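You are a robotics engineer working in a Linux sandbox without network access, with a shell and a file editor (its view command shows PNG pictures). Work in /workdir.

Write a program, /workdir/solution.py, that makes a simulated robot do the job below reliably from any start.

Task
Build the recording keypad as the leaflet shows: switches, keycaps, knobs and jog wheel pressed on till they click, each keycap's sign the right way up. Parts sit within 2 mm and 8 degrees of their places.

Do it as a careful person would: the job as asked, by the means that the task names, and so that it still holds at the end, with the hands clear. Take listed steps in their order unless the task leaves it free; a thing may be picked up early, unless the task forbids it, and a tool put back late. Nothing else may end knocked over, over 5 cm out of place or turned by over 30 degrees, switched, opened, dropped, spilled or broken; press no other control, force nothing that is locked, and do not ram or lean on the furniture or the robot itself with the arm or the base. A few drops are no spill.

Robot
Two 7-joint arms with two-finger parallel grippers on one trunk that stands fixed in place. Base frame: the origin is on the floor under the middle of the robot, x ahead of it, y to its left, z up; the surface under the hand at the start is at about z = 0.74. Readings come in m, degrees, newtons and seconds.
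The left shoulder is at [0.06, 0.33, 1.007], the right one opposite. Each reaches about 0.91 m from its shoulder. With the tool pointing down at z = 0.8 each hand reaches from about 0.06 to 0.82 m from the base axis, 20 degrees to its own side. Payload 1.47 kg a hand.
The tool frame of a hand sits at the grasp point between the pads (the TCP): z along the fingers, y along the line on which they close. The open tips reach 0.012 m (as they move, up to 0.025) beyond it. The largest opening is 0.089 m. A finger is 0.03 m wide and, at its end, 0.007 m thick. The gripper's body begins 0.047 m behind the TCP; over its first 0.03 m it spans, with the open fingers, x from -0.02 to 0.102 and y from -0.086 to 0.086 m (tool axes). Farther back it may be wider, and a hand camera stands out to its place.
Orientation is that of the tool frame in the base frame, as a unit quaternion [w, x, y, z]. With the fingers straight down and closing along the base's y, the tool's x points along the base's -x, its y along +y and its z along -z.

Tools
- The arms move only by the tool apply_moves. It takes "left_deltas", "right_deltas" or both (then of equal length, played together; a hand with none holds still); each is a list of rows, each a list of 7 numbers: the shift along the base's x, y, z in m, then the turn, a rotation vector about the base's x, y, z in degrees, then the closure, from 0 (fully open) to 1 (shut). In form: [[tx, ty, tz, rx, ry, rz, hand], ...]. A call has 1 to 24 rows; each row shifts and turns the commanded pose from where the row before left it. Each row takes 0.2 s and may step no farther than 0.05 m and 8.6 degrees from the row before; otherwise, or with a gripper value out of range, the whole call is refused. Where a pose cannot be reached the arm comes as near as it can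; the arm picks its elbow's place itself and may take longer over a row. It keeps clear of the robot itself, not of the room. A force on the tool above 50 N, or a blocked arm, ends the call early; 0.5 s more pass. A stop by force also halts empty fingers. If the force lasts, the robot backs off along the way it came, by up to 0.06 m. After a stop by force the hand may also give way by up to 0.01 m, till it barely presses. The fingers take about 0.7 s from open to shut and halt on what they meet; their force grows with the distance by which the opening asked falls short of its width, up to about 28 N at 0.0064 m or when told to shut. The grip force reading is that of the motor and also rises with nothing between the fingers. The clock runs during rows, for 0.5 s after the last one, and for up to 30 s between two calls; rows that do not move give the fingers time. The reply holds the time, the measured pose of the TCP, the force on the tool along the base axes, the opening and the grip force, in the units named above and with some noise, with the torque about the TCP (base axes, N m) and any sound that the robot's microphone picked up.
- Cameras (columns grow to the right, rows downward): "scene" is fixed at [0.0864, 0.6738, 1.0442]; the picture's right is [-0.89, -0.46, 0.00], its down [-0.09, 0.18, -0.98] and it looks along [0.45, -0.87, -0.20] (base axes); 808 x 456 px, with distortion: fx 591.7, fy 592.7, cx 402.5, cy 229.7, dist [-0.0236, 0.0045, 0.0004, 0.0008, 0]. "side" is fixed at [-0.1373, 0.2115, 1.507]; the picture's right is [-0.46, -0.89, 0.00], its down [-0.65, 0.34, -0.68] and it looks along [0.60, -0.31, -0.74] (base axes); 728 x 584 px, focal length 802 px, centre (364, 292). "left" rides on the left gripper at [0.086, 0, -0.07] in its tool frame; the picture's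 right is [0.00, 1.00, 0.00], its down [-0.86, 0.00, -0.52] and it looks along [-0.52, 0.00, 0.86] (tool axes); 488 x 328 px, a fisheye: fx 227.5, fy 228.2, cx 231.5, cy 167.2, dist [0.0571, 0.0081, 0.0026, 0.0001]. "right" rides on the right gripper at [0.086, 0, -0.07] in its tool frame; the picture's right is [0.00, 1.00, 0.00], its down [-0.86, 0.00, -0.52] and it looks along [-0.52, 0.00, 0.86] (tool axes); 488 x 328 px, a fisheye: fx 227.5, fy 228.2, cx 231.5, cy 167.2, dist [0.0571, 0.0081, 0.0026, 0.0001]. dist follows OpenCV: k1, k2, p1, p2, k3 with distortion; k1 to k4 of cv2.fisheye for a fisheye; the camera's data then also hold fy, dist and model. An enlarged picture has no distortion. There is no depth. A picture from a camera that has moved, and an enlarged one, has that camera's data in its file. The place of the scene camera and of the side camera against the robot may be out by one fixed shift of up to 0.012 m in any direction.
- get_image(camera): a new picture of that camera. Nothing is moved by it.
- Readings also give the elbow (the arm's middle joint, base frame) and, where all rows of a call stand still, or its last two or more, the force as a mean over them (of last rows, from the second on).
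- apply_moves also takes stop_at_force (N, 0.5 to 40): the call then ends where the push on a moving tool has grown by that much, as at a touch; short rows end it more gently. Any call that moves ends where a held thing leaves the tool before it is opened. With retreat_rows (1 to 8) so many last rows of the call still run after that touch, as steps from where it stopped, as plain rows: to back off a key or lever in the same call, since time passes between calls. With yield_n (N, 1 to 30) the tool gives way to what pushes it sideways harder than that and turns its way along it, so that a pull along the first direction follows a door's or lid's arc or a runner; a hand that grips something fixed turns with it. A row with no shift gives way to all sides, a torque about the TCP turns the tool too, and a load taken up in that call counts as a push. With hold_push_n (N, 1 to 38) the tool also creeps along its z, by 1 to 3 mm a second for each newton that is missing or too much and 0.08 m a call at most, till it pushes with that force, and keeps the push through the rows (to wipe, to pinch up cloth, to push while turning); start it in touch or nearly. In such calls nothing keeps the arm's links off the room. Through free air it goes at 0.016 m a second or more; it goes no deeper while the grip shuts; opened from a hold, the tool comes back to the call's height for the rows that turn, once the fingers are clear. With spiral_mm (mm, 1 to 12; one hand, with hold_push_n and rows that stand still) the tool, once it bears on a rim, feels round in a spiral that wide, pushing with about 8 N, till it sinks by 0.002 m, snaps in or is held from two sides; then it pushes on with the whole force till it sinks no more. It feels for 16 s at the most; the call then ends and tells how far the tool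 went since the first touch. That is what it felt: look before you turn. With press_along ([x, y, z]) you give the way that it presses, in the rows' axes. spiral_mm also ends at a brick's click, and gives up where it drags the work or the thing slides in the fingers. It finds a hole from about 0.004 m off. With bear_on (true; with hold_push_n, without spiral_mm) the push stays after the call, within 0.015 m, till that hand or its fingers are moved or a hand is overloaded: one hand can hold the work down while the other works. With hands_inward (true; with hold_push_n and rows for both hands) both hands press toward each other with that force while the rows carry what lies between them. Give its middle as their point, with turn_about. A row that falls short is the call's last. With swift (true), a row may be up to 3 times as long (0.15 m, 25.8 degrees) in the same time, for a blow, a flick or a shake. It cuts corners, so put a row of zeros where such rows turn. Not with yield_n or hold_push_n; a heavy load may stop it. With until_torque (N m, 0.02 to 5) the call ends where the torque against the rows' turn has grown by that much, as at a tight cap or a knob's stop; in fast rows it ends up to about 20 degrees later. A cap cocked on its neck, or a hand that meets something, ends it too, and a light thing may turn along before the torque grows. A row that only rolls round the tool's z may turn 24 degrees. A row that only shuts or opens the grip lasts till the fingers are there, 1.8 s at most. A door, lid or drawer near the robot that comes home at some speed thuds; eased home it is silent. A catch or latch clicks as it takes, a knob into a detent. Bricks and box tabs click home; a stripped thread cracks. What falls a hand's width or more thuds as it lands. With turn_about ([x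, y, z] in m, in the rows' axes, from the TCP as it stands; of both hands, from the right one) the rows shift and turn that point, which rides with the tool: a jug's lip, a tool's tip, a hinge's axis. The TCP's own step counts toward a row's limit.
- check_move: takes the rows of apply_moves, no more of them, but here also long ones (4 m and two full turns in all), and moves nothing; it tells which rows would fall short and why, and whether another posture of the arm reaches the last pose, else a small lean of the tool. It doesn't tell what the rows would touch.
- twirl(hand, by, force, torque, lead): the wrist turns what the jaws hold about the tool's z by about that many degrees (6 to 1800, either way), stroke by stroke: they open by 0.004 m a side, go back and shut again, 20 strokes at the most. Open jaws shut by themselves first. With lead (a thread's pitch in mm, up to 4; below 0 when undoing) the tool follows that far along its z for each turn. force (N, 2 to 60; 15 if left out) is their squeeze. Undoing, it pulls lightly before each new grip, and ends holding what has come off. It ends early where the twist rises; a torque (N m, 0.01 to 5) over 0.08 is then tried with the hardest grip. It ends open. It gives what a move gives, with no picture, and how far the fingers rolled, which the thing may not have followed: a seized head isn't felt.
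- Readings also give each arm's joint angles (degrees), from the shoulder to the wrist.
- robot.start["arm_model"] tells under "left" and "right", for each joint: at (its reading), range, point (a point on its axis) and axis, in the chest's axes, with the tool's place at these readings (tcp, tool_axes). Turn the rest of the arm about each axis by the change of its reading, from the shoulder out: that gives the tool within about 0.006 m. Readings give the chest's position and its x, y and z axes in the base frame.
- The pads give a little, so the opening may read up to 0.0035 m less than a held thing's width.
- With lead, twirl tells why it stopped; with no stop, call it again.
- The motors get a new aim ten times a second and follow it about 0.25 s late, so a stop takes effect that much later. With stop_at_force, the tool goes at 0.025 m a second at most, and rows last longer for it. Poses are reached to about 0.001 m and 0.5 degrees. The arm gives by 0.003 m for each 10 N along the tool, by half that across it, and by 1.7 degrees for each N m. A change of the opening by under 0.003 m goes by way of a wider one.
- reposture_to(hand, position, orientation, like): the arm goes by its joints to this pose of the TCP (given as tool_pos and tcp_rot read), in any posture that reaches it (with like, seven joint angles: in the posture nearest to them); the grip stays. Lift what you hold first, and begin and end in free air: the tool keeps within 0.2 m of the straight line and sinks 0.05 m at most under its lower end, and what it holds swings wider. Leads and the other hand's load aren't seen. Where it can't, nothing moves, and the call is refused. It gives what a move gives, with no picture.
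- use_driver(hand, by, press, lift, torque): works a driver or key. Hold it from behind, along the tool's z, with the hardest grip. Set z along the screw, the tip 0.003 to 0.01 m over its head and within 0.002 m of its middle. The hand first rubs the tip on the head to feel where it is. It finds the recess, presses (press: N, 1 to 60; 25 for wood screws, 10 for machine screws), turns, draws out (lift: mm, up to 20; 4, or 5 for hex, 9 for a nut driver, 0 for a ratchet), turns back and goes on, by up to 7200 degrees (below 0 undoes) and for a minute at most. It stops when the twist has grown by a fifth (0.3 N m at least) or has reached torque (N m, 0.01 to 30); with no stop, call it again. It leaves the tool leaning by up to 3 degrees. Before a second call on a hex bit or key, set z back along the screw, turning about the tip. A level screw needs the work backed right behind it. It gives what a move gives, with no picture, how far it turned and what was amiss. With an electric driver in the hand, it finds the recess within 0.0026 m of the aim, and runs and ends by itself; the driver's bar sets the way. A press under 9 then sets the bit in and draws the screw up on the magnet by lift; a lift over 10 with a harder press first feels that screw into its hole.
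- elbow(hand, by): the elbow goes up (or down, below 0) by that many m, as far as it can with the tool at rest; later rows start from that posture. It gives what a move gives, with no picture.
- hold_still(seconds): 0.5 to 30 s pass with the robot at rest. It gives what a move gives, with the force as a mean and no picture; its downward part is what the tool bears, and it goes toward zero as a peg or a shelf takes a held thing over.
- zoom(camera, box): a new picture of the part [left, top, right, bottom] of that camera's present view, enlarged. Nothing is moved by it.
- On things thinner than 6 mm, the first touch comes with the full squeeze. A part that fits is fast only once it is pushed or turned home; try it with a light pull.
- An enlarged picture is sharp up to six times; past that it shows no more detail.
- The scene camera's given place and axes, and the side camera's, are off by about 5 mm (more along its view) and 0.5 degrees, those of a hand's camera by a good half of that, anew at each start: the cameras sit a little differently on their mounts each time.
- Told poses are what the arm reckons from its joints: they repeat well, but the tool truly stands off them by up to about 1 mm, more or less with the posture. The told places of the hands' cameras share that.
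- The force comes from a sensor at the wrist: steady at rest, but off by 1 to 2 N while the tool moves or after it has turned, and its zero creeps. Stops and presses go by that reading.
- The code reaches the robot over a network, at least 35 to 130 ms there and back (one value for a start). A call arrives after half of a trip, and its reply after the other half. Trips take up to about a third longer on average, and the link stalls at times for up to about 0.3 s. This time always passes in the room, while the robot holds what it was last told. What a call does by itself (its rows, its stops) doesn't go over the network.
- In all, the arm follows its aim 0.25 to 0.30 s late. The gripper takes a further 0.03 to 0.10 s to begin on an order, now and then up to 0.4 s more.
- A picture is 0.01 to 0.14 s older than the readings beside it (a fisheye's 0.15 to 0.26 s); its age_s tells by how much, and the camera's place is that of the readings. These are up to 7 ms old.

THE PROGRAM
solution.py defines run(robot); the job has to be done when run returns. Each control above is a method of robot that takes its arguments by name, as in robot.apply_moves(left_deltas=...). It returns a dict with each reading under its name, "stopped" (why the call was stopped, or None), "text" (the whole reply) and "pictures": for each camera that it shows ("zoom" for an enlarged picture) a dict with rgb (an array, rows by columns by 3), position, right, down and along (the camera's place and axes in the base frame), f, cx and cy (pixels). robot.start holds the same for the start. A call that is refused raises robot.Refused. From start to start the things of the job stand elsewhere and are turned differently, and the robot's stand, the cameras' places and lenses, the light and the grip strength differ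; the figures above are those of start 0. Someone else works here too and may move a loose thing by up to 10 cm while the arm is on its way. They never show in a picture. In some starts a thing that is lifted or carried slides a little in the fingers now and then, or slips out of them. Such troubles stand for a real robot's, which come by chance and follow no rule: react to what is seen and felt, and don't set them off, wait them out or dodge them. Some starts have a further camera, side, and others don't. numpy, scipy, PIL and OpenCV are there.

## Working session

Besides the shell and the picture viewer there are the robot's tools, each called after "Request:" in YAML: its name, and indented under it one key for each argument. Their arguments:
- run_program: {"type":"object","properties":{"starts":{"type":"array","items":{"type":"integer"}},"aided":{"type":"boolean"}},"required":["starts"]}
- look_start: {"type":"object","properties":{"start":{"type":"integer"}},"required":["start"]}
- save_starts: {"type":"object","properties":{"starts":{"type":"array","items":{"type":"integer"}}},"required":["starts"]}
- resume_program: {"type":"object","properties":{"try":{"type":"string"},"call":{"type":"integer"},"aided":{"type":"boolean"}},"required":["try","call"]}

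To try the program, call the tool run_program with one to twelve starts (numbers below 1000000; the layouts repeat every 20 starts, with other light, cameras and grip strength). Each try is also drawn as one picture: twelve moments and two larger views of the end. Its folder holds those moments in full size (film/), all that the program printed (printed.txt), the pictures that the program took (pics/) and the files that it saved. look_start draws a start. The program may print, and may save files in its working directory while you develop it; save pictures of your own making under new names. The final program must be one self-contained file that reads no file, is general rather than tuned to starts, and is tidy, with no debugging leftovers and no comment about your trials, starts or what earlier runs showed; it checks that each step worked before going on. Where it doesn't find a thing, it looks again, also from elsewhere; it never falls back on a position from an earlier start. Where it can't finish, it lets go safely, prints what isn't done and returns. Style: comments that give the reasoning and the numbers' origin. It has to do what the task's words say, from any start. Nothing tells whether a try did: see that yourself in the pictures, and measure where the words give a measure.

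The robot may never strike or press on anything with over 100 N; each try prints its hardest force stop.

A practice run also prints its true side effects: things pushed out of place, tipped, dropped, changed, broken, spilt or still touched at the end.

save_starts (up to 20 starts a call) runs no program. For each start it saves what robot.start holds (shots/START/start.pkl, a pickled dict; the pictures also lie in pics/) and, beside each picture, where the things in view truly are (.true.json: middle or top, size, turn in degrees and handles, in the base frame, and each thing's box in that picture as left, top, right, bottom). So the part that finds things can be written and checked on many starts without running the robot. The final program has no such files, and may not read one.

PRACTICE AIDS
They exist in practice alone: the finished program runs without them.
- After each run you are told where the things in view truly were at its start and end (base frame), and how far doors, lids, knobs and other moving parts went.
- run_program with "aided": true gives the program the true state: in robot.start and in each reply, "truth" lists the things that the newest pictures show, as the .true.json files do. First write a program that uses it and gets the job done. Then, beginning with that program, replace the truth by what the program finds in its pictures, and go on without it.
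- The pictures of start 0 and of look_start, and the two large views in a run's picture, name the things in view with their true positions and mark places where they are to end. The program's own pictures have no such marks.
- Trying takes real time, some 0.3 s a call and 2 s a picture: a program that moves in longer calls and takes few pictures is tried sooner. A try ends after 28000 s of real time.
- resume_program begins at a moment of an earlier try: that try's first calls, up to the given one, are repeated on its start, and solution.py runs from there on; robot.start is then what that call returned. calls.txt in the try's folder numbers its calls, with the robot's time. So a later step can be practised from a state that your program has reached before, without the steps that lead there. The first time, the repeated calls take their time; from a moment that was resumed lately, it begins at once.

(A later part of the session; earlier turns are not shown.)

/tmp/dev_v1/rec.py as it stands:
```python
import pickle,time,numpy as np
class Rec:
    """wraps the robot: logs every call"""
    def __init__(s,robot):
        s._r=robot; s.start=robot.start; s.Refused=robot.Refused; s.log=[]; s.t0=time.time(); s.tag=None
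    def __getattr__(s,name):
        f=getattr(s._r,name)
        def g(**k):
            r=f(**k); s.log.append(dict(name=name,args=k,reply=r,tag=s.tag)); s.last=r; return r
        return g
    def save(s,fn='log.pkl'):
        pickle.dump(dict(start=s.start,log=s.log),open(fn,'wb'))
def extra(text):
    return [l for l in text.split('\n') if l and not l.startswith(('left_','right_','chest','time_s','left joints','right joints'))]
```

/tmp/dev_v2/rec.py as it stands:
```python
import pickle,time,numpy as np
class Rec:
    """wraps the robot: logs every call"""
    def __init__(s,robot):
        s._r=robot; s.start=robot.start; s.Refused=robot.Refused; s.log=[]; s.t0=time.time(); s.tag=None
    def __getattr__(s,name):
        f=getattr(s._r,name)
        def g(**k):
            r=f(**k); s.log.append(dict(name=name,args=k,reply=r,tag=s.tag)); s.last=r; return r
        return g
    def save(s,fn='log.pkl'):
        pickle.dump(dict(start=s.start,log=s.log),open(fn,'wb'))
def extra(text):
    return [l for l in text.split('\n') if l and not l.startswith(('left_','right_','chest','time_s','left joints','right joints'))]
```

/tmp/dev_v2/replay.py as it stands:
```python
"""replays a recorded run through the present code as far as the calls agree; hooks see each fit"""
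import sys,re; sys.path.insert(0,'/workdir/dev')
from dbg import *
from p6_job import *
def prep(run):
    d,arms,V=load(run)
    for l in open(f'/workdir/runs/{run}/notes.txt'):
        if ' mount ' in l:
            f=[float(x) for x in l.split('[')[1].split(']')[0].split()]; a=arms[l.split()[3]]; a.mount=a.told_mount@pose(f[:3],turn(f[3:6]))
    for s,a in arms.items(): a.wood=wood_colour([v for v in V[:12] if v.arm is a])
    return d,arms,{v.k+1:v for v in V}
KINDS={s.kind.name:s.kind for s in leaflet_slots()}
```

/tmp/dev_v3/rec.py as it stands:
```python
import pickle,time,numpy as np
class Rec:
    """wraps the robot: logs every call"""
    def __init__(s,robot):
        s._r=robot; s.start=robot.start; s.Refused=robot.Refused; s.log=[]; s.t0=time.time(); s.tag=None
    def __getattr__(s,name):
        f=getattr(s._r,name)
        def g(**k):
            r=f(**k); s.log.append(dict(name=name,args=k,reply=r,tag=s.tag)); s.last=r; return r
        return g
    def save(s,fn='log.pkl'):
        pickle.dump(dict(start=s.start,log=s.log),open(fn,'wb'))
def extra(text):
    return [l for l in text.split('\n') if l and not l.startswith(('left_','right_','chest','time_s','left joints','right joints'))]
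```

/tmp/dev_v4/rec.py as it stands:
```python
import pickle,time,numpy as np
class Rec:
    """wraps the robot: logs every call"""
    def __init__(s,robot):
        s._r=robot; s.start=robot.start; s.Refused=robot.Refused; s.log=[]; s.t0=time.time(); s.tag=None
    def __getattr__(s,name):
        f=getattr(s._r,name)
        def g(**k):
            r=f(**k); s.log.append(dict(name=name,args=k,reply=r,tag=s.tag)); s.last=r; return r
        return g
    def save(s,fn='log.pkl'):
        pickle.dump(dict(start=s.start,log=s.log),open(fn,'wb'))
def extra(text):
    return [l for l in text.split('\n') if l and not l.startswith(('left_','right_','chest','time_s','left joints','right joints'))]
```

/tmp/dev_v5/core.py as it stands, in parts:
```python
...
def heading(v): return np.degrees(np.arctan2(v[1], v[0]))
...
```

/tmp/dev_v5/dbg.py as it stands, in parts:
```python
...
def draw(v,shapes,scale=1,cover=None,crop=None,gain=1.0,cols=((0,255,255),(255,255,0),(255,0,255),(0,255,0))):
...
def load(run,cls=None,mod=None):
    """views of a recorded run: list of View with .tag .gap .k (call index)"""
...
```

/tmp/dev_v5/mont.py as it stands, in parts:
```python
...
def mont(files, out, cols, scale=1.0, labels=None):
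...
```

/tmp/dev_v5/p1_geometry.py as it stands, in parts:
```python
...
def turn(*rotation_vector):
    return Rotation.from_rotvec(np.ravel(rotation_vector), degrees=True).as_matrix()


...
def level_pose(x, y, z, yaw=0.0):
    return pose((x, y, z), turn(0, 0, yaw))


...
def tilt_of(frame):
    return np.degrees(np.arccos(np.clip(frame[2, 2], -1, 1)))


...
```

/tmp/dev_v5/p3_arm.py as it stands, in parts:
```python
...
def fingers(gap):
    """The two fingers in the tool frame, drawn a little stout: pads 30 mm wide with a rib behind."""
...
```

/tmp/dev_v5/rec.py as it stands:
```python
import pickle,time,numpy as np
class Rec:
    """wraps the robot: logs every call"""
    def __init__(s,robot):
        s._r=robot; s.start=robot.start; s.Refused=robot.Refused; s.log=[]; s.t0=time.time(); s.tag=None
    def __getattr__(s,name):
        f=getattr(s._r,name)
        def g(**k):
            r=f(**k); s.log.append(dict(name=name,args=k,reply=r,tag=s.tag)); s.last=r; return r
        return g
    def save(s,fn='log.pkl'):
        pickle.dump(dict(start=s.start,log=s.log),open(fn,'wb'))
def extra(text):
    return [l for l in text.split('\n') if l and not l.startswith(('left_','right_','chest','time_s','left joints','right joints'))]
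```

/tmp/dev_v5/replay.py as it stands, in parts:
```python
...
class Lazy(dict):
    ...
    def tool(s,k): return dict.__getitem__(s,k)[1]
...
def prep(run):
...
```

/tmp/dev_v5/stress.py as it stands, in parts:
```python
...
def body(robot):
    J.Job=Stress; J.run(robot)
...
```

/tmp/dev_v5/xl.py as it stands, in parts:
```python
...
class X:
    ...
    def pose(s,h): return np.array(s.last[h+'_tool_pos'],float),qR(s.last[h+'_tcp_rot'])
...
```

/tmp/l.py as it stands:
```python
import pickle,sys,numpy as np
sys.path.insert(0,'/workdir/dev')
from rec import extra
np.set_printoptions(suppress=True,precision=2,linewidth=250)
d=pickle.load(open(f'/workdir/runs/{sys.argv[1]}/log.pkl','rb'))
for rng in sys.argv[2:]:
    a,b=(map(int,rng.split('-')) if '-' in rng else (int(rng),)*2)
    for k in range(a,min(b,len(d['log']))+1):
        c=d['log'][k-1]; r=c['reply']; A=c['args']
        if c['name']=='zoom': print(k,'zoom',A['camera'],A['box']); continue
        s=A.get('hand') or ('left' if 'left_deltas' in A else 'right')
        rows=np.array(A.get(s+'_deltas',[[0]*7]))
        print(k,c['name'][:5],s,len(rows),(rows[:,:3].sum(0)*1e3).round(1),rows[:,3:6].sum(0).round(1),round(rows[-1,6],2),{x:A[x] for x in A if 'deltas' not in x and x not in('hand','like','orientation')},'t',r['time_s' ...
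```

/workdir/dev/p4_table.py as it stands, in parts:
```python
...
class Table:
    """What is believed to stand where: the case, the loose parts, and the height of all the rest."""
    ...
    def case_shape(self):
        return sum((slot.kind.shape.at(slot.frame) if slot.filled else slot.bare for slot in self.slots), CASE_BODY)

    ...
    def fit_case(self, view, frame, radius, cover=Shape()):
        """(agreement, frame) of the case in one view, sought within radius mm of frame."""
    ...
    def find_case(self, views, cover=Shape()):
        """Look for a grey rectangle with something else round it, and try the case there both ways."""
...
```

```bash
cd /workdir; sed -n '/^10[0-9] /,/^16[0-9] /p' runs/017_start107/notes.txt | grep -v survey | cut -c1-170; timeout 100 python3 /tmp/l.py 017_start107 108-115 378-385 | cut -c1-260; timeout 100 python3 /tmp/l.py 017_start117 202-209 | cut -c1-260
```

```text
102 t186 grip 14.0 [-0.2  0.1  0.6] [-98 -50 148  81  29  56 -44]
104 t190 hold 0.79 [0.1 0.1 0. ] [ 0. -0. -0.] gap 14.0
105 t190 case 0.78 [324.9 -88.5 761.9] -177.3
112 t197 press True [ 0.7 -0.5] [-0.4 -0.3  0.1] [-6.7 -6.  16.6] False
115 t200 TROUBLE the switch has popped out again
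140 t250 examine 0.61 0.82 0 0
140 t250 inspect switch 0.78 (([320.8, -88.5, 764.8]), 3, 0) 
140 t250 plan left 5.0 move [315. -89. 791.] tw -119 lean 0 [305.  75. 740.] -131 [-6.   0.  25.9]
143 t285 grip 14.0 [-0.1 -0.3  0.1] [ 17  26  43 123 -27  40 -99]
145 t288 hold 0.8 [-0.3  0.1  0.1] [ 0.  0. -0.] gap 14.0
148 t293 down [ 0.2 -0.3  0.4] 0 [ 0.1 -0.1  0.1] True
152 t298 inspect switch 0.82 (([305.4,  74.9, 749.3]), 3, 0) 
152 t298 plan left 0.8 seat [305.  75. 775.] tw -131 lean 0 [320. -89. 754.] -119 [ 0.   0.  25.9]
155 t303 grip 14.0 [ 0.3 -0.4 -1. ] [  -7    3   52  153   -5   25 -127]
157 t306 hold 0.82 [0.1 0.1 0.1] [ 0. -0. -0.] gap 14.0
158 t306 case 0.7 [324.2 -89.3 762. ] -177.4
162 t312 press True [-0.1  0.1] [ 0.3  0.1 -0. ] [-1.   3.7  7.6] False
108 apply right 1 [ 0.4 -0.8 -2.3] [0. 0. 0.] 1.0 {} t 193.2 pos [322.4 -87.9 801.8] F [0.2, 0.5, -0.1] gap 14.0 J [-31 -11  76 152  20  32  25] []
109 apply right 1 [-0.5  0.3 -1.6] [0. 0. 0.] 1.0 {} t 194.1 pos [321.3 -87.9 799.9] F [0.0, 0.1, -0.1] gap 14.0 J [-32 -10  77 152  20  32  26] []
110 apply right 1 [ 0.4  0.3 -0.7] [0. 0. 0.] 1.0 {} t 195.0 pos [322.4 -88.1 798.8] F [0.0, -0.1, -0.3] gap 14.0 J [-33 -10  78 152  19  32  26] []
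111 apply right 4 [ 0.   0.  -9.1] [0. 0. 0.] 1.0 {'stop_at_force': 9} t 196.4 pos [321.9 -87.6 790.7] F [0.0, -0.5, 1.7] gap 14.0 J [-39  -7  84 152  14  29  30] []
112 apply right 1 [ 0.   0.  -2.5] [0. 0. 0.] 1.0 {} t 197.3 pos [321.6 -87.6 789.8] F [-6.7, -6.0, 16.6] gap 14.0 J [-42  -6  87 152  12  29  31] ['heard: snap']
113 apply right 1 [0.  0.  6.6] [0. 0. 0.] 1.0 {} t 198.2 pos [321.  -88.1 793.4] F [-2.0, -0.7, -0.3] gap 14.0 J [-34  -7  79 152  14  30  30] ['heard: pop']
114 apply right 1 [0. 0. 0.] [0. 0. 0.] 0.76 {} t 199.2 pos [321.9 -87.3 794.2] F [0.1, 0.5, 0.0] gap 20.8 J [-34  -7  79 152  13  30  30] []
115 apply right 3 [ 0.   0.  27.8] [0. 0. 0.] 0.76 {} t 200.5 pos [321.4 -87.6 821.8] F [0.0, 0.2, 0.0] gap 20.8 J [-23 -15  68 150  24  38  22] []
378 apply right 1 [ 0.5  0.4 -2.5] [0. 0. 0.] 1.0 {} t 623.5 pos [315.  -42.7 804. ] F [0.1, 0.0, -0.2] gap 18.0 J [-63  -4 112 146   7  33  40] []
379 apply right 1 [-0.2 -0.4 -0.9] [0. 0. 0.] 1.0 {} t 624.3 pos [314.9 -42.8 804. ] F [0.0, 0.0, -0.4] gap 18.0 J [-63  -4 112 146   7  33  40] []
380 apply right 1 [-0.1 -0.3 -1.9] [0. 0. 0.] 1.0 {} t 625.2 pos [314.9 -44.1 801.8] F [0.1, 0.1, -0.2] gap 18.0 J [-63  -4 112 146   8  32  39] []
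381 apply right 2 [ 0.   0.  -4.2] [0. 0. 0.] 1.0 {'stop_at_force': 9} t 626.3 pos [315.  -43.1 798. ] F [-0.3, -0.9, 3.7] gap 17.6 J [-64  -6 114 146  11  32  37] ['heard: snap']
382 apply right 1 [ 0.   0.  -2.5] [0. 0. 0.] 1.0 {} t 627.1 pos [315.  -43.1 798. ] F [-4.1, -2.3, 11.9] gap 17.6 J [-64  -6 114 146  12  32  36] []
383 apply right 1 [0.  0.  4.8] [0. 0. 0.] 1.0 {} t 628.0 pos [314.6 -43.5 799.4] F [0.0, 0.4, 0.2] gap 17.6 J [-63  -5 112 146   9  32  38] ['heard: pop']
384 apply right 1 [0. 0. 0.] [0. 0. 0.] 0.72 {} t 629.1 pos [314.5 -43.6 799.5] F [-0.1, -0.1, -0.1] gap 24.8 J [-63  -5 112 146   9  32  38] []
385 apply right 3 [ 0.   0.  22.4] [0. 0. 0.] 0.72 {} t 630.4 pos [314.  -43.3 821.9] F [-0.1, 0.0, 0.1] gap 24.8 J [-60   5 108 146  -8  36  51] []
202 zoom left [136, 86, 330, 281]
203 apply left 2 [-0.3  0.4 -6.1] [0. 0. 0.] 1.0 {'stop_at_force': 4} t 306.7 pos [335.9 105.1 811.7] F [-0.2, -0.1, -0.4] gap 17.6 J [ -26  -11   68  151   18   35 -134] []
204 apply left 1 [-0.  -0.2 -4.1] [0. 0. 0.] 1.0 {} t 307.5 pos [335.9 104.7 807. ] F [0.0, 0.1, 0.0] gap 17.6 J [ -28  -10   69  151   16   34 -132] []
205 apply left 4 [ 0.   0.  -8.4] [0. 0. 0.] 1.0 {'stop_at_force': 9} t 308.9 pos [335.6 104.4 799.1] F [-0.3, 0.1, 0.8] gap 17.6 J [ -30   -6   71  152   12   32 -129] []
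206 apply left 1 [ 0.   0.  -2.5] [0. 0. 0.] 1.0 {} t 309.9 pos [335.7 104.5 798. ] F [-3.9, 2.8, 8.8] gap 17.6 J [ -31   -6   71  152   11   31 -129] ['heard: snap']
207 apply left 1 [0.  0.  3.5] [0. 0. 0.] 1.0 {} t 310.6 pos [336.  104.6 800. ] F [0.0, 0.2, -0.2] gap 17.6 J [ -29   -7   70  152   13   31 -130] ['heard: pop']
208 apply left 1 [0. 0. 0.] [0. 0. 0.] 0.72 {} t 311.6 pos [336.  104.6 800. ] F [0.0, 0.0, 0.1] gap 24.8 J [ -29   -7   70  152   13   32 -130] []
209 apply left 3 [ 0.   0.  21.9] [0. 0. 0.] 0.72 {} t 312.8 pos [336.4 104.7 821.2] F [0.0, -0.1, 0.0] gap 24.8 J [ -23  -14   65  150   20   37 -136] []
```

```bash
cd /workdir; sed -n '/^18[0-9] /,/^25[0-9] /p' runs/017_start108/notes.txt | grep -v survey | cut -c1-170; timeout 100 python3 /tmp/l.py 017_start108 192-224 | cut -c1-260
```

```text
182 t292 case 0.73 [462.3  60.3 762.1] -89.8
182 t292 home switch 0.76 [-0.1  0.  -0. ] 0.0
187 t305 inspect switch 0.84 (([274.7, 246.5, 749.3]), 37, 0) 
187 t305 plan right 0.9 seat [275. 247. 775.] tw 58 lean 0 [416.  82. 754.] 41 [ 0.   0.  25.9]
190 t310 grip 14.1 [-0.4  0.1 -0.3] [-76 -53 134  88  43  58 -83]
192 t313 hold 0.77 [-0.9  0.  -0.1] [ 0.   0.4 -0. ] gap 14.1
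193 t313 case 0.71 [463.6  57.8 764.6] -90.6
200 t320 press False [0.3 0.5] [1.  1.5 1.9] [-0.6 -0.8  7. ] False
201 t322 press more False [1.2 1.  1.6] [-2.2 -0.7 12.3] False
204 t325 hold 0.79 [ 0.1  0.  -0. ] [0.  0.3 0. ] gap 14.1
205 t325 case 0.71 [463.6  58.3 764.8] -90.6
212 t332 press False [0.4 0.6] [1.1 1.2 1.6] [-1.2 -1.   7.9] False
213 t333 press more False [0.9 1.  1.5] [-2.4 -1.4 11.6] False
216 t336 hold 0.78 [ 0.1  0.  -0. ] [ 0.   0.2 -0. ] gap 14.1
217 t336 case 0.73 [463.8  83.  764.7] -90.6
223 t344 press False [1.2 0.8] [ 2.4  1.5 14.5] [0.7 1.  0.5] True
224 t345 TROUBLE the switch does not go in
226 t348 hold 0.78 [-0.3  0.1 -0. ] [ 0.  -0.2  0. ] gap 14.1
229 t353 down [ 0.4  0.4 -0.8] -1 [-0.2 -0.2  0.2] True
192 zoom right [200, 172, 259, 231]
193 zoom right [141, 81, 318, 259]
194 apply right 1 [ 1.6 -0.4 -3.3] [0. 0. 0.] 1.0 {'stop_at_force': 4} t 315.0 pos [417.8  82.  809. ] F [-0.2, -0.1, -0.3] gap 14.1 J [-80 -44 120 107  46  57 -70] []
195 apply right 1 [-0.1 -0.2 -3.7] [0. 0. 0.] 1.0 {} t 315.9 pos [417.7  82.2 805.9] F [0.2, -0.4, 0.2] gap 14.1 J [-80 -45 121 107  46  56 -70] []
196 apply right 1 [-0.  -0.3 -2.6] [0. 0. 0.] 1.0 {} t 316.7 pos [418.   82.3 802.8] F [-0.2, -0.2, 0.0] gap 14.1 J [-81 -45 121 107  46  56 -71] []
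197 apply right 1 [-0.3 -0.4 -1. ] [0. 0. 0.] 1.0 {} t 317.5 pos [417.3  80.7 801.9] F [-0.2, -0.3, -0.2] gap 14.1 J [-80 -45 121 107  46  56 -71] []
198 apply right 1 [ 0.3  0.9 -1.1] [0. 0. 0.] 1.0 {} t 318.3 pos [418.   82.3 800.9] F [0.0, -0.2, -0.2] gap 14.1 J [-81 -45 121 107  46  56 -71] []
199 apply right 4 [ 0.   0.  -9.6] [0. 0. 0.] 1.0 {'stop_at_force': 9} t 319.6 pos [418.1  82.7 793.3] F [-1.0, -0.6, 4.1] gap 14.1 J [-81 -46 122 107  47  55 -71] []
200 apply right 1 [ 0.   0.  -2.5] [0. 0. 0.] 1.0 {} t 320.4 pos [418.6  83.1 793.2] F [-0.6, -0.8, 7.0] gap 14.1 J [-81 -46 122 107  47  55 -71] []
201 apply right 3 [ 0.   0.  -2.4] [0. 0. 0.] 1.0 {} t 321.6 pos [419.2  83.3 792.9] F [-2.2, -0.7, 12.3] gap 14.1 J [-81 -46 122 107  48  55 -71] []
202 apply right 4 [ 0.  0. 20.] [0. 0. 0.] 1.0 {} t 323.0 pos [418.   82.2 806.2] F [-0.2, -0.2, -0.2] gap 14.1 J [-80 -45 121 107  46  56 -70] []
203 apply right 6 [-0.2 -0.4  6.6] [-0.1  0.2 -0.8] 1.0 {} t 324.8 pos [417.7  82.  813.3] F [-0.3, 0.0, -0.1] gap 14.1 J [-80 -44 120 106  45  58 -69] []
204 zoom right [200, 173, 259, 232]
205 zoom right [142, 83, 318, 260]
206 apply right 1 [ 0.1  0.4 -3.8] [0. 0. 0.] 1.0 {'stop_at_force': 4} t 326.4 pos [417.3  81.9 808.8] F [0.1, -0.2, 0.1] gap 14.1 J [-80 -45 120 106  46  58 -69] []
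207 apply right 1 [ 0.5  0.3 -3.3] [0. 0. 0.] 1.0 {} t 327.1 pos [418.6  82.3 806.1] F [0.0, 0.0, 0.2] gap 14.1 J [-81 -45 121 106  46  57 -70] []
208 apply right 1 [-0.6 -0.1 -2.6] [0. 0. 0.] 1.0 {} t 327.9 pos [417.3  82.5 803.5] F [0.3, 0.2, 0.3] gap 14.1 J [-81 -45 121 106  46  57 -70] []
209 apply right 1 [ 0.5 -0.2 -1.5] [0. 0. 0.] 1.0 {} t 328.7 pos [417.8  81.6 801.8] F [0.0, 0.0, 0.0] gap 14.1 J [-81 -45 121 107  46  57 -70] []
210 apply right 1 [ 0.1  0.5 -0.8] [0. 0. 0.] 1.0 {} t 329.5 pos [418.3  82.8 800.7] F [-0.4, 0.3, -0.3] gap 14.1 J [-81 -46 121 106  47  57 -70] []
211 apply right 4 [ 0.   0.  -9.2] [0. 0. 0.] 1.0 {'stop_at_force': 9} t 330.9 pos [418.5  82.9 793.4] F [-0.8, 0.1, 4.1] gap 14.1 J [-82 -46 122 106  47  56 -70] []
212 apply right 1 [ 0.   0.  -2.5] [0. 0. 0.] 1.0 {} t 331.7 pos [418.9  83.1 793.2] F [-1.2, -1.0, 7.9] gap 14.1 J [-82 -46 122 107  48  56 -70] []
213 apply right 3 [ 0.  0. -2.] [0. 0. 0.] 1.0 {} t 332.9 pos [419.2  83.8 793. ] F [-2.4, -1.4, 11.6] gap 14.1 J [-82 -46 122 106  48  56 -70] []
214 apply right 4 [ 0.  0. 20.] [0. 0. 0.] 1.0 {} t 334.3 pos [418.2  82.8 807.4] F [0.0, -0.3, 0.1] gap 14.1 J [-80 -45 120 106  46  57 -70] []
215 apply right 6 [-0.4 -0.4  5.3] [0. 0. 0.] 1.0 {} t 336.1 pos [417.7  82.  812.4] F [0.1, 0.0, 0.0] gap 14.1 J [-80 -44 120 107  46  58 -69] []
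216 zoom right [200, 173, 260, 232]
217 zoom right [142, 83, 319, 260]
218 apply right 6 [ 0.3 25.1 -3. ] [0. 0. 0.] 1.0 {'stop_at_force': 4} t 339.2 pos [417.5 107.4 809.5] F [0.1, 0.0, 0.2] gap 14.1 J [-82 -47 122 102  46  59 -67] []
219 apply right 1 [ 0.5 -0.5 -4.1] [0. 0. 0.] 1.0 {} t 340.0 pos [418.4 106.8 807.1] F [-0.6, -0.1, 3.3] gap 14.1 J [-82 -47 122 102  47  59 -67] []
220 apply right 1 [-0.3 -0.1 -3.7] [0. 0. 0.] 1.0 {} t 340.8 pos [418.8 107.  807.1] F [-3.3, -2.1, 10.0] gap 14.1 J [-82 -47 122 101  47  59 -67] []
221 apply right 1 [-0.5 -0.3 -5.2] [0. 0. 0.] 1.0 {} t 341.5 pos [419.  107.1 807. ] F [-5.5, -4.4, 18.5] gap 14.1 J [-82 -47 122 101  47  59 -67] []
222 apply right 1 [-0.7 -0.4 -6.1] [0. 0. 0.] 1.0 {} t 342.3 pos [419.3 107.3 806.7] F [-7.8, -6.6, 28.7] gap 14.1 J [-82 -48 122 101  47  59 -68] []
223 apply right 7 [  0.    0.  -15.3] [0. 0. 0.] 1.0 {'stop_at_force': 9} t 343.7 pos [420.3 108.  805.9] F [0.7, 1.0, 0.5] gap 14.1 J [-82 -48 122 101  47  59 -68] ['stopped in row 4 (right hand): the force on the tool changed by as much as was asked; the com
224 apply right 4 [ 0.  0. 20.] [0. 0. 0.] 1.0 {} t 345.1 pos [419.9 107.5 826.1] F [0.1, 0.2, 0.0] gap 14.1 J [-81 -46 120 101  45  61 -67] []
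```

```bash
cd /workdir; cat dev/replay.py; cat dev/dbg.py; grep -h " mount " runs/01[5-7]_*/notes.txt | sed 's/  */ /g' | awk '{print $NF}' | sort -n | tr '\n' ' '; grep " mount \| case " runs/017_start108/notes.txt | cut -c1-120 | head -30
```

```text
"""lazy access to a recorded run's pictures as Views"""
import sys,re; sys.path.insert(0,'/workdir/dev')
from dbg import *
from p6_job import *
class Lazy(dict):
    def __getitem__(s,k):
        p,tool,a,gap=dict.__getitem__(s,k); v=View(p,tool,a); v.gap=gap; v.k=k; return v
    def tool(s,k): return dict.__getitem__(s,k)[1]
def surveys(V):
    ks=sorted(V); out=[]; i=0
    while i+11<len(ks):
        if all(V.tool(k)[2,3]>1000 for k in ks[i:i+12]): out.append(ks[i:i+12]); i+=12
        else: i+=1
    return out
def prep(run):
    d=pickle.load(open(f'/workdir/runs/{run}/log.pkl','rb')); arms={s:Arm(Stub(d['start']),s) for s in ('left','right')}; V=Lazy()
    for k,c in enumerate(d['log'],1):
        if c['name']=='zoom' and 'pictures' in c['reply']:
            a=arms[c['args']['camera']]; p=c['reply']['pictures']['zoom']
            V[k]=(p,pose(a.position,a.axes_of(p)@a.told_mount[:3,:3].T),a,a.gap)
        elif 'left_tool_pos' in c['reply']:
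            for a in arms.values(): a.read(c['reply'])
    for l in open(f'/workdir/runs/{run}/notes.txt'):
        if ' mount ' in l:
            f=[float(x) for x in l.split('[')[1].split(']')[0].split()]; a=arms[l.split()[3]]; a.mount=a.told_mount@pose(f[:3],turn(f[3:6]))
    first=[V[k] for k in sorted(V)[:12]]
    for s,a in arms.items(): a.wood=wood_colour([v for v in first if v.arm is a])
    return d,arms,V
KINDS={s.kind.name:s.kind for s in sum(leaflet_steps(),[])}
def stored(run):
    D=pickle.load(open(f'/workdir/data/{run}.pkl','rb')); out=[]
    for S in D['S']:
        arms={s:FakeArm() for s in D['mount']}
        for s,a in arms.items(): a.mount=D['mount'][s]
        views=[View(p,t,arms[s]) for p,t,s in S]
        for a in arms.values(): a.wood=wood_colour([v for v in views if v.arm is a])
        out.append(views)
    return out
import json
def pic_view(run,n,arm):
    d=json.load(open(f'/workdir/runs/{run}/pics/{n:03d}_zoom.json')); d['rgb']=cv2.imread(f'/workdir/runs/{run}/pics/{n:03d}_zoom.png')[...,::-1].copy()
    cam=pose(np.multiply(d['position'],1e3),Arm.axes_of(d)); v=View(d,cam@inverse(arm.mount),arm); v.k=n; return v
def pic_survey(run,ns):
    arms=[FakeArm(),FakeArm()]; views=[pic_view(run,n,arms[i//6]) for i,n in enumerate(ns)]
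    for a in arms: a.wood=wood_colour([v for v in views if v.arm is a])
    return views,arms
import sys,pickle,numpy as np,cv2
sys.path.insert(0,'/workdir/dev')
from mont import mont
import p1_geometry as G
CAM_AXES = np.array([[0, 1, 0], [-0.8559, 0, -0.5171], [-0.5171, 0, 0.8559]]).T
class FakeArm:
    def __init__(s): s.mount=G.pose([86,0,-70],G.Rotation.from_matrix(CAM_AXES).as_matrix()); s.nominal=s.mount.copy()
def view_of(l,arm,cls=None):
    p=l['pic']; A=G.Rotation.from_matrix(np.array([p['right'],p['down'],p['along']]).T).as_matrix()
    pos=l['pos'] if 'pos' in l else np.array(l['p'])*1e3
    v=(cls or G.View)(p,G.pose(pos,A@arm.nominal[:3,:3].T),arm); v.gap=l.get('gap'); v.tag=l.get('tag'); return v
def draw(v,shapes,scale=1,cover=None,crop=None,gain=1.0,cols=((0,255,255),(255,255,0),(255,0,255),(0,255,0))):
    im=np.clip(v.rgb[...,::-1]*float(gain),0,255).astype(np.uint8); o=np.zeros(2)
    if crop is not None:
        c=v.project(np.array(crop[0],float)); r=crop[1]*v.pixels_per_mm(np.array(crop[0],float)); n=crop[2]
        scale=n/(2*r); o=c-r
        im=cv2.warpAffine(im,np.array([[scale,0,-o[0]*scale],[0,scale,-o[1]*scale]]),(n,n),flags=cv2.INTER_CUBIC)
    else: im=cv2.warpAffine(im,np.array([[scale,0,0],[0,scale,0.]]),(int(488*scale),)*2,flags=cv2.INTER_CUBIC)
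    im=np.ascontiguousarray(im)
    for s,c in zip(shapes,list(cols)*20):
        P,D=s.visible_edges(v.eye,cover)
        for u in (v.project(P)-o)*scale:
            if abs(u).max()<3000: cv2.circle(im,(int(u[0]*16),int(u[1]*16)),12,c,-1,cv2.LINE_AA,4)
    return im
HE={(20,'left'):([.65,-3.44,1.28],[.06,.03,-.57]),(20,'right'):([-3.83,.57,2.48],[.08,-.07,-.22]),(2,'left'):([-5.97,-1.63,8.14],[.11,.3,-.03]),(2,'right'):([-1.26,-1.62,3.76],[-.05,.15,.05]),(8,'left'):([-1.23,-2.94,-.13],[-.28,-.11,.04]),(8,'right'):([3.63,1.94,-4.89],[.23,.01,.12])}
def arm_for(st,side):
    arm=FakeArm(); t,r=HE[st,side]; arm.mount=G.pose(arm.nominal[:3,3]+t,arm.nominal[:3,:3]@G.turn(r)); return arm
np.set_printoptions(suppress=True,precision=2,linewidth=200)
import p3_arm as A3
class Stub:
    def __init__(s,start): s.start=start
def load(run,cls=None,mod=None):
    """views of a recorded run: list of View with .tag .gap .k (call index)"""
    d=pickle.load(open(f'/workdir/runs/{run}/log.pkl','rb')); M=mod or A3
    arms={s:M.Arm(Stub(d['start']),s) for s in ('left','right')}; V=[]
    for k,c in enumerate(d['log']):
        if c['name']=='zoom':
            a=arms[c['args']['camera']]; p=c['reply']['pictures']['zoom']
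            v=(cls or M.View)(p,G.pose(a.position,a.axes_of(p)@a.told_mount[:3,:3].T),a); v.tag=c['tag']; v.gap=a.gap; v.k=k; V.append(v)
        elif 'left_tool_pos' in c['reply']:
            for a in arms.values(): a.read(c['reply'])
    return d,arms,V
0.08 0.08 0.1 0.1 0.1 0.13 0.15 0.15 0.15 0.15 0.15 0.16 0.17 0.17 0.17 0.17 0.18 0.18 0.18 0.18 0.18 0.18 0.18 0.18 0.18 0.18 0.18 0.19 0.2 0.2 0.2 0.22 0.23 0.23 0.25 0.25 0.25 0.28 0.28 0.29 0.29 0.3 0.31 0.31 0.32 0.33 0.33 0.34 0.4 0.43 0.46 0.5 0.99 0.99 10.33 10.66 12.85 32 t41 mount left 4 [ 1.3   0.26  4.76 -0.13 -0.03 -0.01 -1.52  3.34 -0.05] 0.17
43 t71 mount right 4 [ 1.48  4.71 -5.33 -0.2   0.29  0.11 -0.73 -0.98 -0.75] 0.99
52 t115 case 0.81 [461.6  59.1 762.1] -90.6
60 t123 case 0.71 [461.5  59.2 762. ] -90.6
98 t197 case 0.82 [462.5  60.3 761.9] -89.9
109 t208 case 0.75 [462.7  60.2 762.2] -89.9
117 t219 case 0.7 [462.4  60.  761.8] -89.9
128 t229 case 0.71 [462.3  60.2 762.1] -89.9
136 t240 case 0.68 [462.6  60.  762.2] -89.9
144 t248 case 0.69 [462.5  60.1 762.2] -89.9
152 t261 case 0.75 [462.7  60.4 762.3] -89.8
163 t271 case 0.75 [462.5  60.1 762.1] -89.8
171 t282 case 0.73 [462.4  60.3 762.3] -89.5
182 t292 case 0.73 [462.3  60.3 762.1] -89.8
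193 t313 case 0.71 [463.6  57.8 764.6] -90.6
205 t325 case 0.71 [463.6  58.3 764.8] -90.6
217 t336 case 0.73 [463.8  83.  764.7] -90.6
262 t420 case 0.7 [462.4  60.  762.2] -89.8
270 t428 case 0.71 [462.5  60.1 762.6] -89.8
290 t462 case 0.68 [462.2  60.3 762.5] -89.8
301 t472 case 0.69 [462.3  59.8 762.3] -89.8
309 t487 case 0.71 [462.1  60.1 762.1] -89.8
320 t496 case 0.72 [462.1  60.1 762. ] -89.8
328 t510 case 0.7 [462.3  59.9 762. ] -89.8
339 t519 case 0.69 [462.2  60.1 762. ] -89.8
347 t531 case 0.69 [462.3  60.1 762.2] -89.8
358 t540 case 0.68 [462.   60.2 762. ] -89.9
367 t557 case 0.71 [462.2  60.1 762.2] -89.8
378 t566 case 0.72 [462.   60.1 761.7] -89.8
387 t581 case 0.75 [462.2  60.  761.7] -90.0
```

```bash
cd /workdir; cat > /tmp/cal.py <<'E'
import sys; sys.path.insert(0,'/workdir/dev')
from replay import *
run=sys.argv[1]; side=sys.argv[2]
d,arms,V=prep(run)
for a in arms.values(): a.fitted=a.mount; a.mount=a.told_mount
ks=sorted(V); views=[V[k] for k in ks[:12]]
T=Table(); T.find_case(views); print('case',T.case[:3,3],heading(T.case[:3,0]))
if side=='right':
    arms['left'].mount=arms['left'].fitted; T.find_case(views); print('case',T.case[:3,3],heading(T.case[:3,0]))
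ims=[];lab=[]
for k in (ks[12:16] if side=='left' else ks[16:20]):
    v=V[k]; s,f=T.fit_case(v,T.case,20); print(k,v.arm.side,round(s,2),f[:3,3],heading(f[:3,0]),tilt_of(f))
    ims.append(draw(v,[T.case_shape().at(f)],1.3)); lab.append(f'{k} {s:.2f}')
mont(ims,'/workdir/view/v.png',2,1,lab)
E
timeout 400 python3 /tmp/cal.py 017_start108 right
```

```text
case [463.85  56.89 762.  ] -89.91304848877229
case [462.76  60.4  762.  ] -89.90389916020519
37 right 0.82 [460.42  57.3  754.7 ] -90.69404633229425 0.02849089197606687
39 right 0.81 [458.82  62.   753.7 ] -90.66732854107411 0.02987271781477652
41 right 0.82 [463.58  61.69 754.75] -90.73298783989661 0.040199323489643446
43 right 0.82 [464.85  57.57 754.57] -90.65928889950415 0.011109433667856852
```

View /workdir/view/v.png

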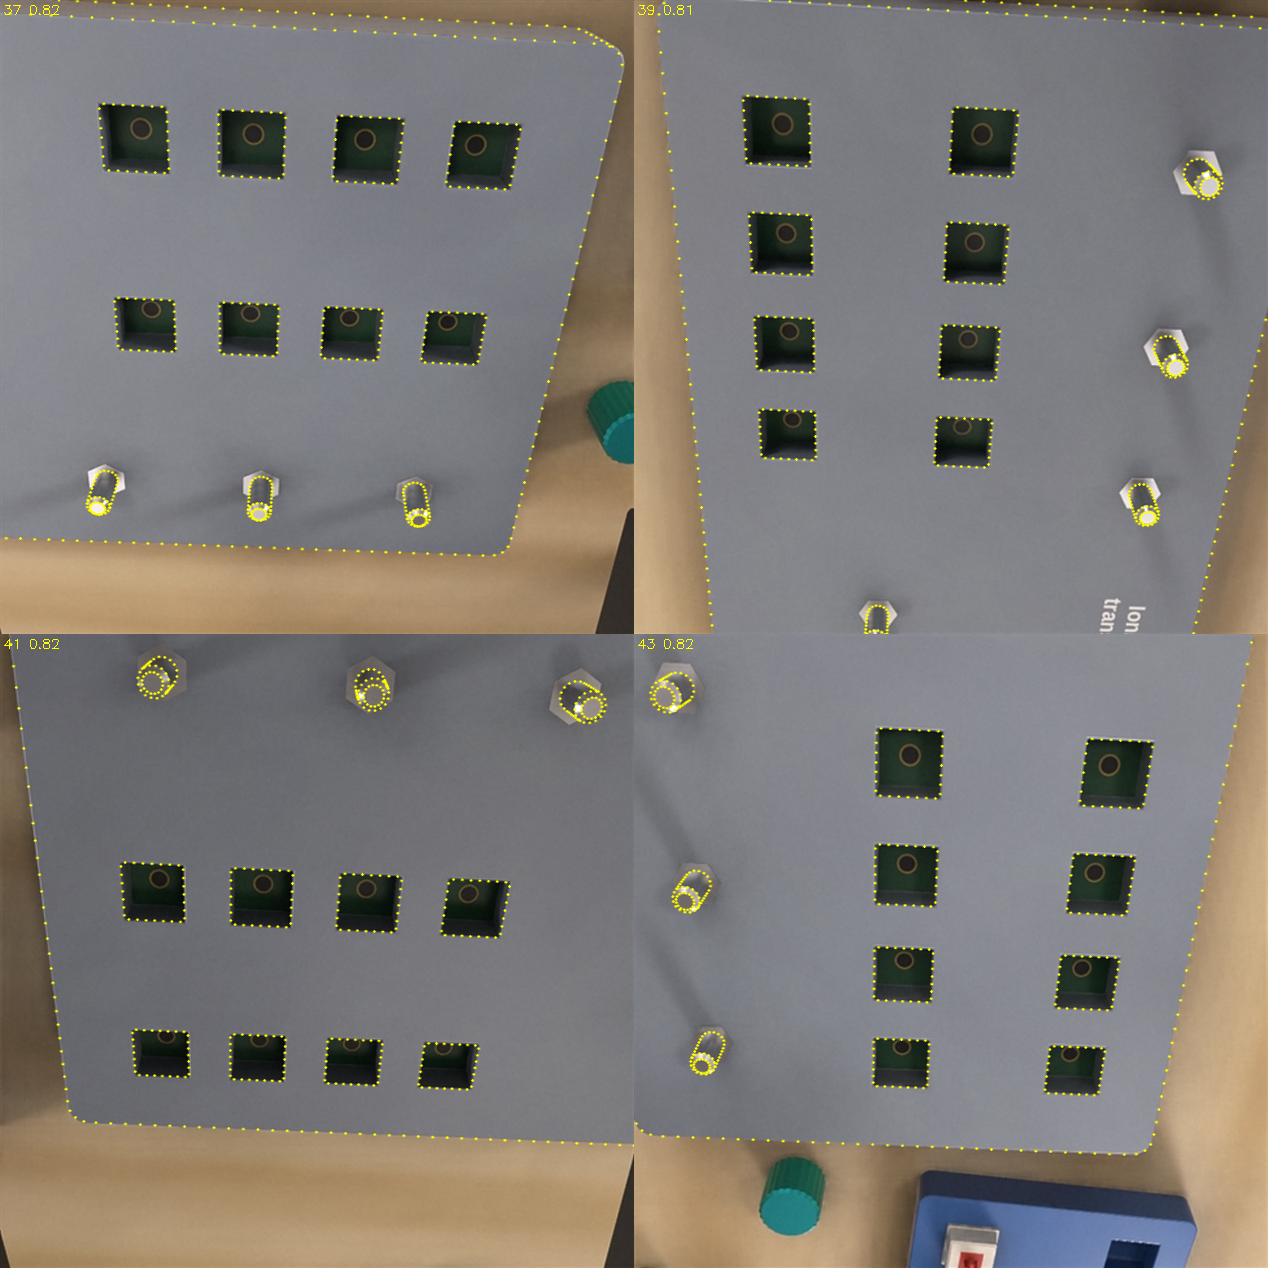

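```bash
cd /workdir; cat > /tmp/c2.py <<'E'
import sys; sys.path.insert(0,'/workdir/dev')
from replay import *
d,arms,V=prep('017_start108')
T=Table(); T.case=level_pose(462.3,60.3,PLATE,-89.8)
for s in T.slots[:6]: s.filled=True
ims=[];lab=[]
for k,guess in ((193,T.case),(205,level_pose(463.6,57.8,PLATE,-90.6)),(217,level_pose(463.6,58.3,PLATE,-90.6))):
    v=V[k]; held=pose((-0.9,0,25.9),turn(180,0,0))@pose(-SWITCH.middle)
    cover=(fingers(14.1)+SWITCH.body.at(held)).at(v.tool)
    print(k,v.tool[:3,3],tilt_of(v.tool),d['log'][k-1]['reply']['pictures']['zoom'].get('age_s'))
    for r,g in ((0,guess),(20,guess),(0,level_pose(461.5,59.2,PLATE,-90.6)),(0,level_pose(463.6,58.2,764.7,-90.6)),(0,level_pose(463.6,83,764.7,-90.6))):
        s,f=T.fit_case(v,g,r,cover); print('  ',r,round(s,2),f[:3,3],round(heading(f[:3,0]),1))
        if r==20: ims.append(draw(v,[T.case_shape().at(f)],1.3,cover)); lab.append(f'{k} {s:.2f}')
mont(ims,'/workdir/view/v.png',3,1,lab)
E
timeout 400 python3 /tmp/c2.py
```

```text
193 [416.2  82.2 812.6] 179.70760880137522 0.231
   0 0.26 [461.52  60.73 763.13] -89.7
   20 0.71 [463.59  57.79 764.56] -90.6
   0 0.29 [460.86  60.52 764.16] -90.6
   0 0.71 [463.59  57.8  764.56] -90.6
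   0 0.7 [463.84  82.82 764.67] -90.6
205 [417.7  82.  813.3] 179.604974452229 0.218
   0 0.71 [463.58  58.26 764.83] -90.6
   20 0.72 [463.84  83.29 764.94] -90.6
   0 0.29 [462.42  58.18 759.83] -90.7
   0 0.71 [463.58  58.26 764.84] -90.6
   0 0.72 [463.84  83.29 764.94] -90.6
217 [417.7  82.  812.4] 179.83235509479036 0.237
   0 0.5 [463.57  58.73 764.69] -90.6
   20 0.73 [463.84  82.99 764.7 ] -90.6
   0 0.27 [461.17  60.18 763.36] -90.7
   0 0.72 [463.58  57.98 764.62] -90.6
   0 0.73 [463.84  82.99 764.7 ] -90.6
```

View /workdir/view/v.png

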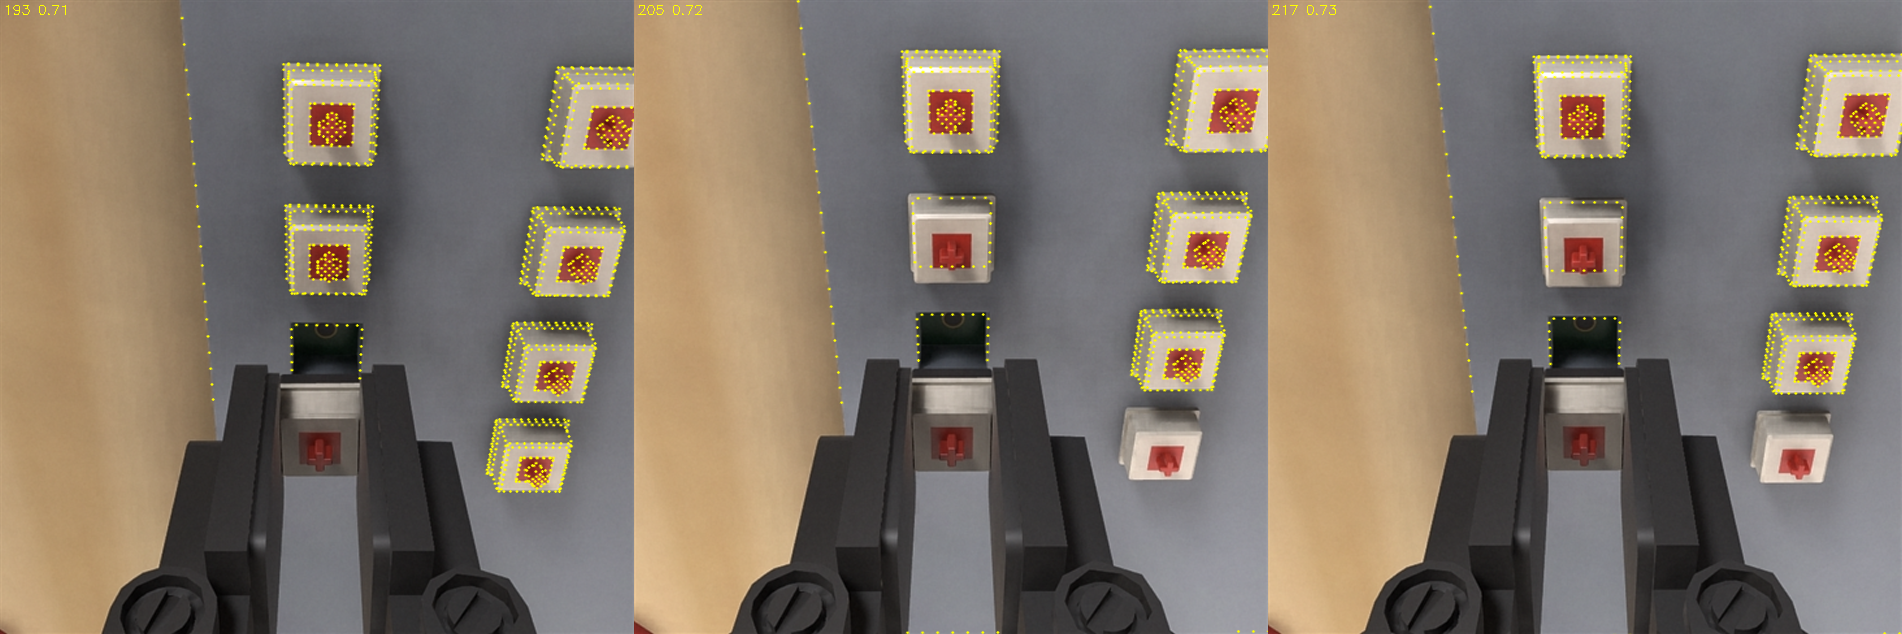

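```bash
cd /workdir; cat > /tmp/z.py <<'E'
import sys,glob,pickle,re,numpy as np
np.set_printoptions(suppress=True,precision=1,linewidth=200)
rows=[]
for dname in sorted(glob.glob('/workdir/runs/01[57]_*')):
    d=pickle.load(open(dname+'/log.pkl','rb')); L=d['log']
    for l in open(dname+'/notes.txt'):
        w=l.split()
        if w[2]=='case' and float(w[3])>0.5:
            k=int(w[0]); p=[float(x) for x in l.split('[')[1].split(']')[0].split()]
            side=L[k-1]['args']['camera']
            j=k-1
            while 'left_tool_pos' not in L[j]['reply'] or L[j]['name']=='zoom': j-=1
            r=L[j]['reply']
            rows.append((dname[-8:],k,side,p[2]-762,np.array(r[side+'_joint angles']),np.array(r[side+'_elbow'])*1e3,np.array(r[side+'_tool_pos'])*1e3))
    del d,L
pickle.dump(rows,open('/tmp/zrows.pkl','wb'))
z=np.array([r[3] for r in rows]); print(len(z),np.percentile(abs(z),[50,90,99,100]))
for r in sorted(rows,key=lambda r:-abs(r[3]))[:25]: print(r[0],r[1],r[2],round(r[3],1),r[4].round().astype(int),r[5].round().astype(int),r[6].round().astype(int))
E
timeout 550 python3 /tmp/z.py
```

```text
888 [0.2 0.6 1.  2.8]
start108 205 right 2.8 [-80 -44 120 106  45  58 -69] [  67 -102 1199] [418  82 813]
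start108 217 right 2.7 [-80 -44 120 107  46  58 -69] [  66 -102 1198] [418  82 812]
start108 193 right 2.6 [-80 -44 120 107  45  57 -70] [  65 -103 1200] [416  82 813]
start105 300 right 1.9 [-110  -41  142   94   29   55  -93] [ 167 -132 1202] [522  51 818]
start108 528 right 1.6 [  7  22  36 119 -18  44 -67] [ 205 -282 1262] [440   0 820]
_start22 446 right 1.2 [ 12  35  33 100 -23  51 -62] [ 253 -260 1222] [499  46 820]
_start28 104 right 1.2 [ 23  30  23 106 -15  48 -36] [ 224 -238 1238] [462  58 815]
_start28 438 right 1.1 [  8  22  35 119 -19  44 -65] [ 205 -280 1262] [440   3 820]
start103 461 right 1.1 [ 10  37  30  96 -22  53 -64] [ 263 -267 1215] [548   6 821]
start101 178 left 1.0 [-16  25  42 120 -23  44  34] [ 221  339 1257] [518 124 813]
start101 189 left 1.0 [-17  24  44 120 -23  45  34] [ 217  341 1260] [517 123 822]
_start12 439 right 0.9 [  0  22  32 118 -17  44  38] [ 212 -300 1261] [497 -64 822]
_start14 419 right 0.9 [  3  32  31 104 -21  50 -71] [ 251 -294 1232] [551 -50 820]
_start22 234 right 0.9 [ 23  24  29 115 -17  45  66] [ 200 -243 1255] [397  72 817]
start102 206 left 0.9 [-90 -25 126 122  28  46  15] [ 102  177 1258] [441  25 823]
start102 449 right 0.9 [ 12  35  34 100 -24  52 -61] [ 255 -258 1221] [500  46 820]
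start106 384 left 0.9 [-99 -33 138 107  28  50 -68] [ 123  146 1232] [454 -55 820]
start109 128 right 0.9 [-94 -59 131  70  44  69 -53] [ 116  -64 1128] [415 231 814]
start109 139 right 0.9 [-93 -59 130  70  44  70 -53] [ 115  -65 1131] [416 231 822]
_start11 175 left 0.8 [-11  27  66 130 -36  45  15] [ 218  311 1259] [324 -38 814]
_start14 177 left 0.8 [  7  42  45  96 -35  57  58] [ 280  267 1198] [493 -69 814]
_start18 415 right -0.8 [ 11  30  39 110 -25  48 -57] [ 232 -264 1241] [431  61 819]
_start22 215 right 0.8 [ 26  22  28 118 -15  43  66] [ 186 -242 1262] [369  75 817]
start101 127 left 0.8 [ -9  36  37 101 -27  52  33] [ 270  332 1218] [592 114 813]
start101 146 left 0.8 [-11  33  38 107 -26  49  33] [ 255  336 1232] [568 116 813]
```

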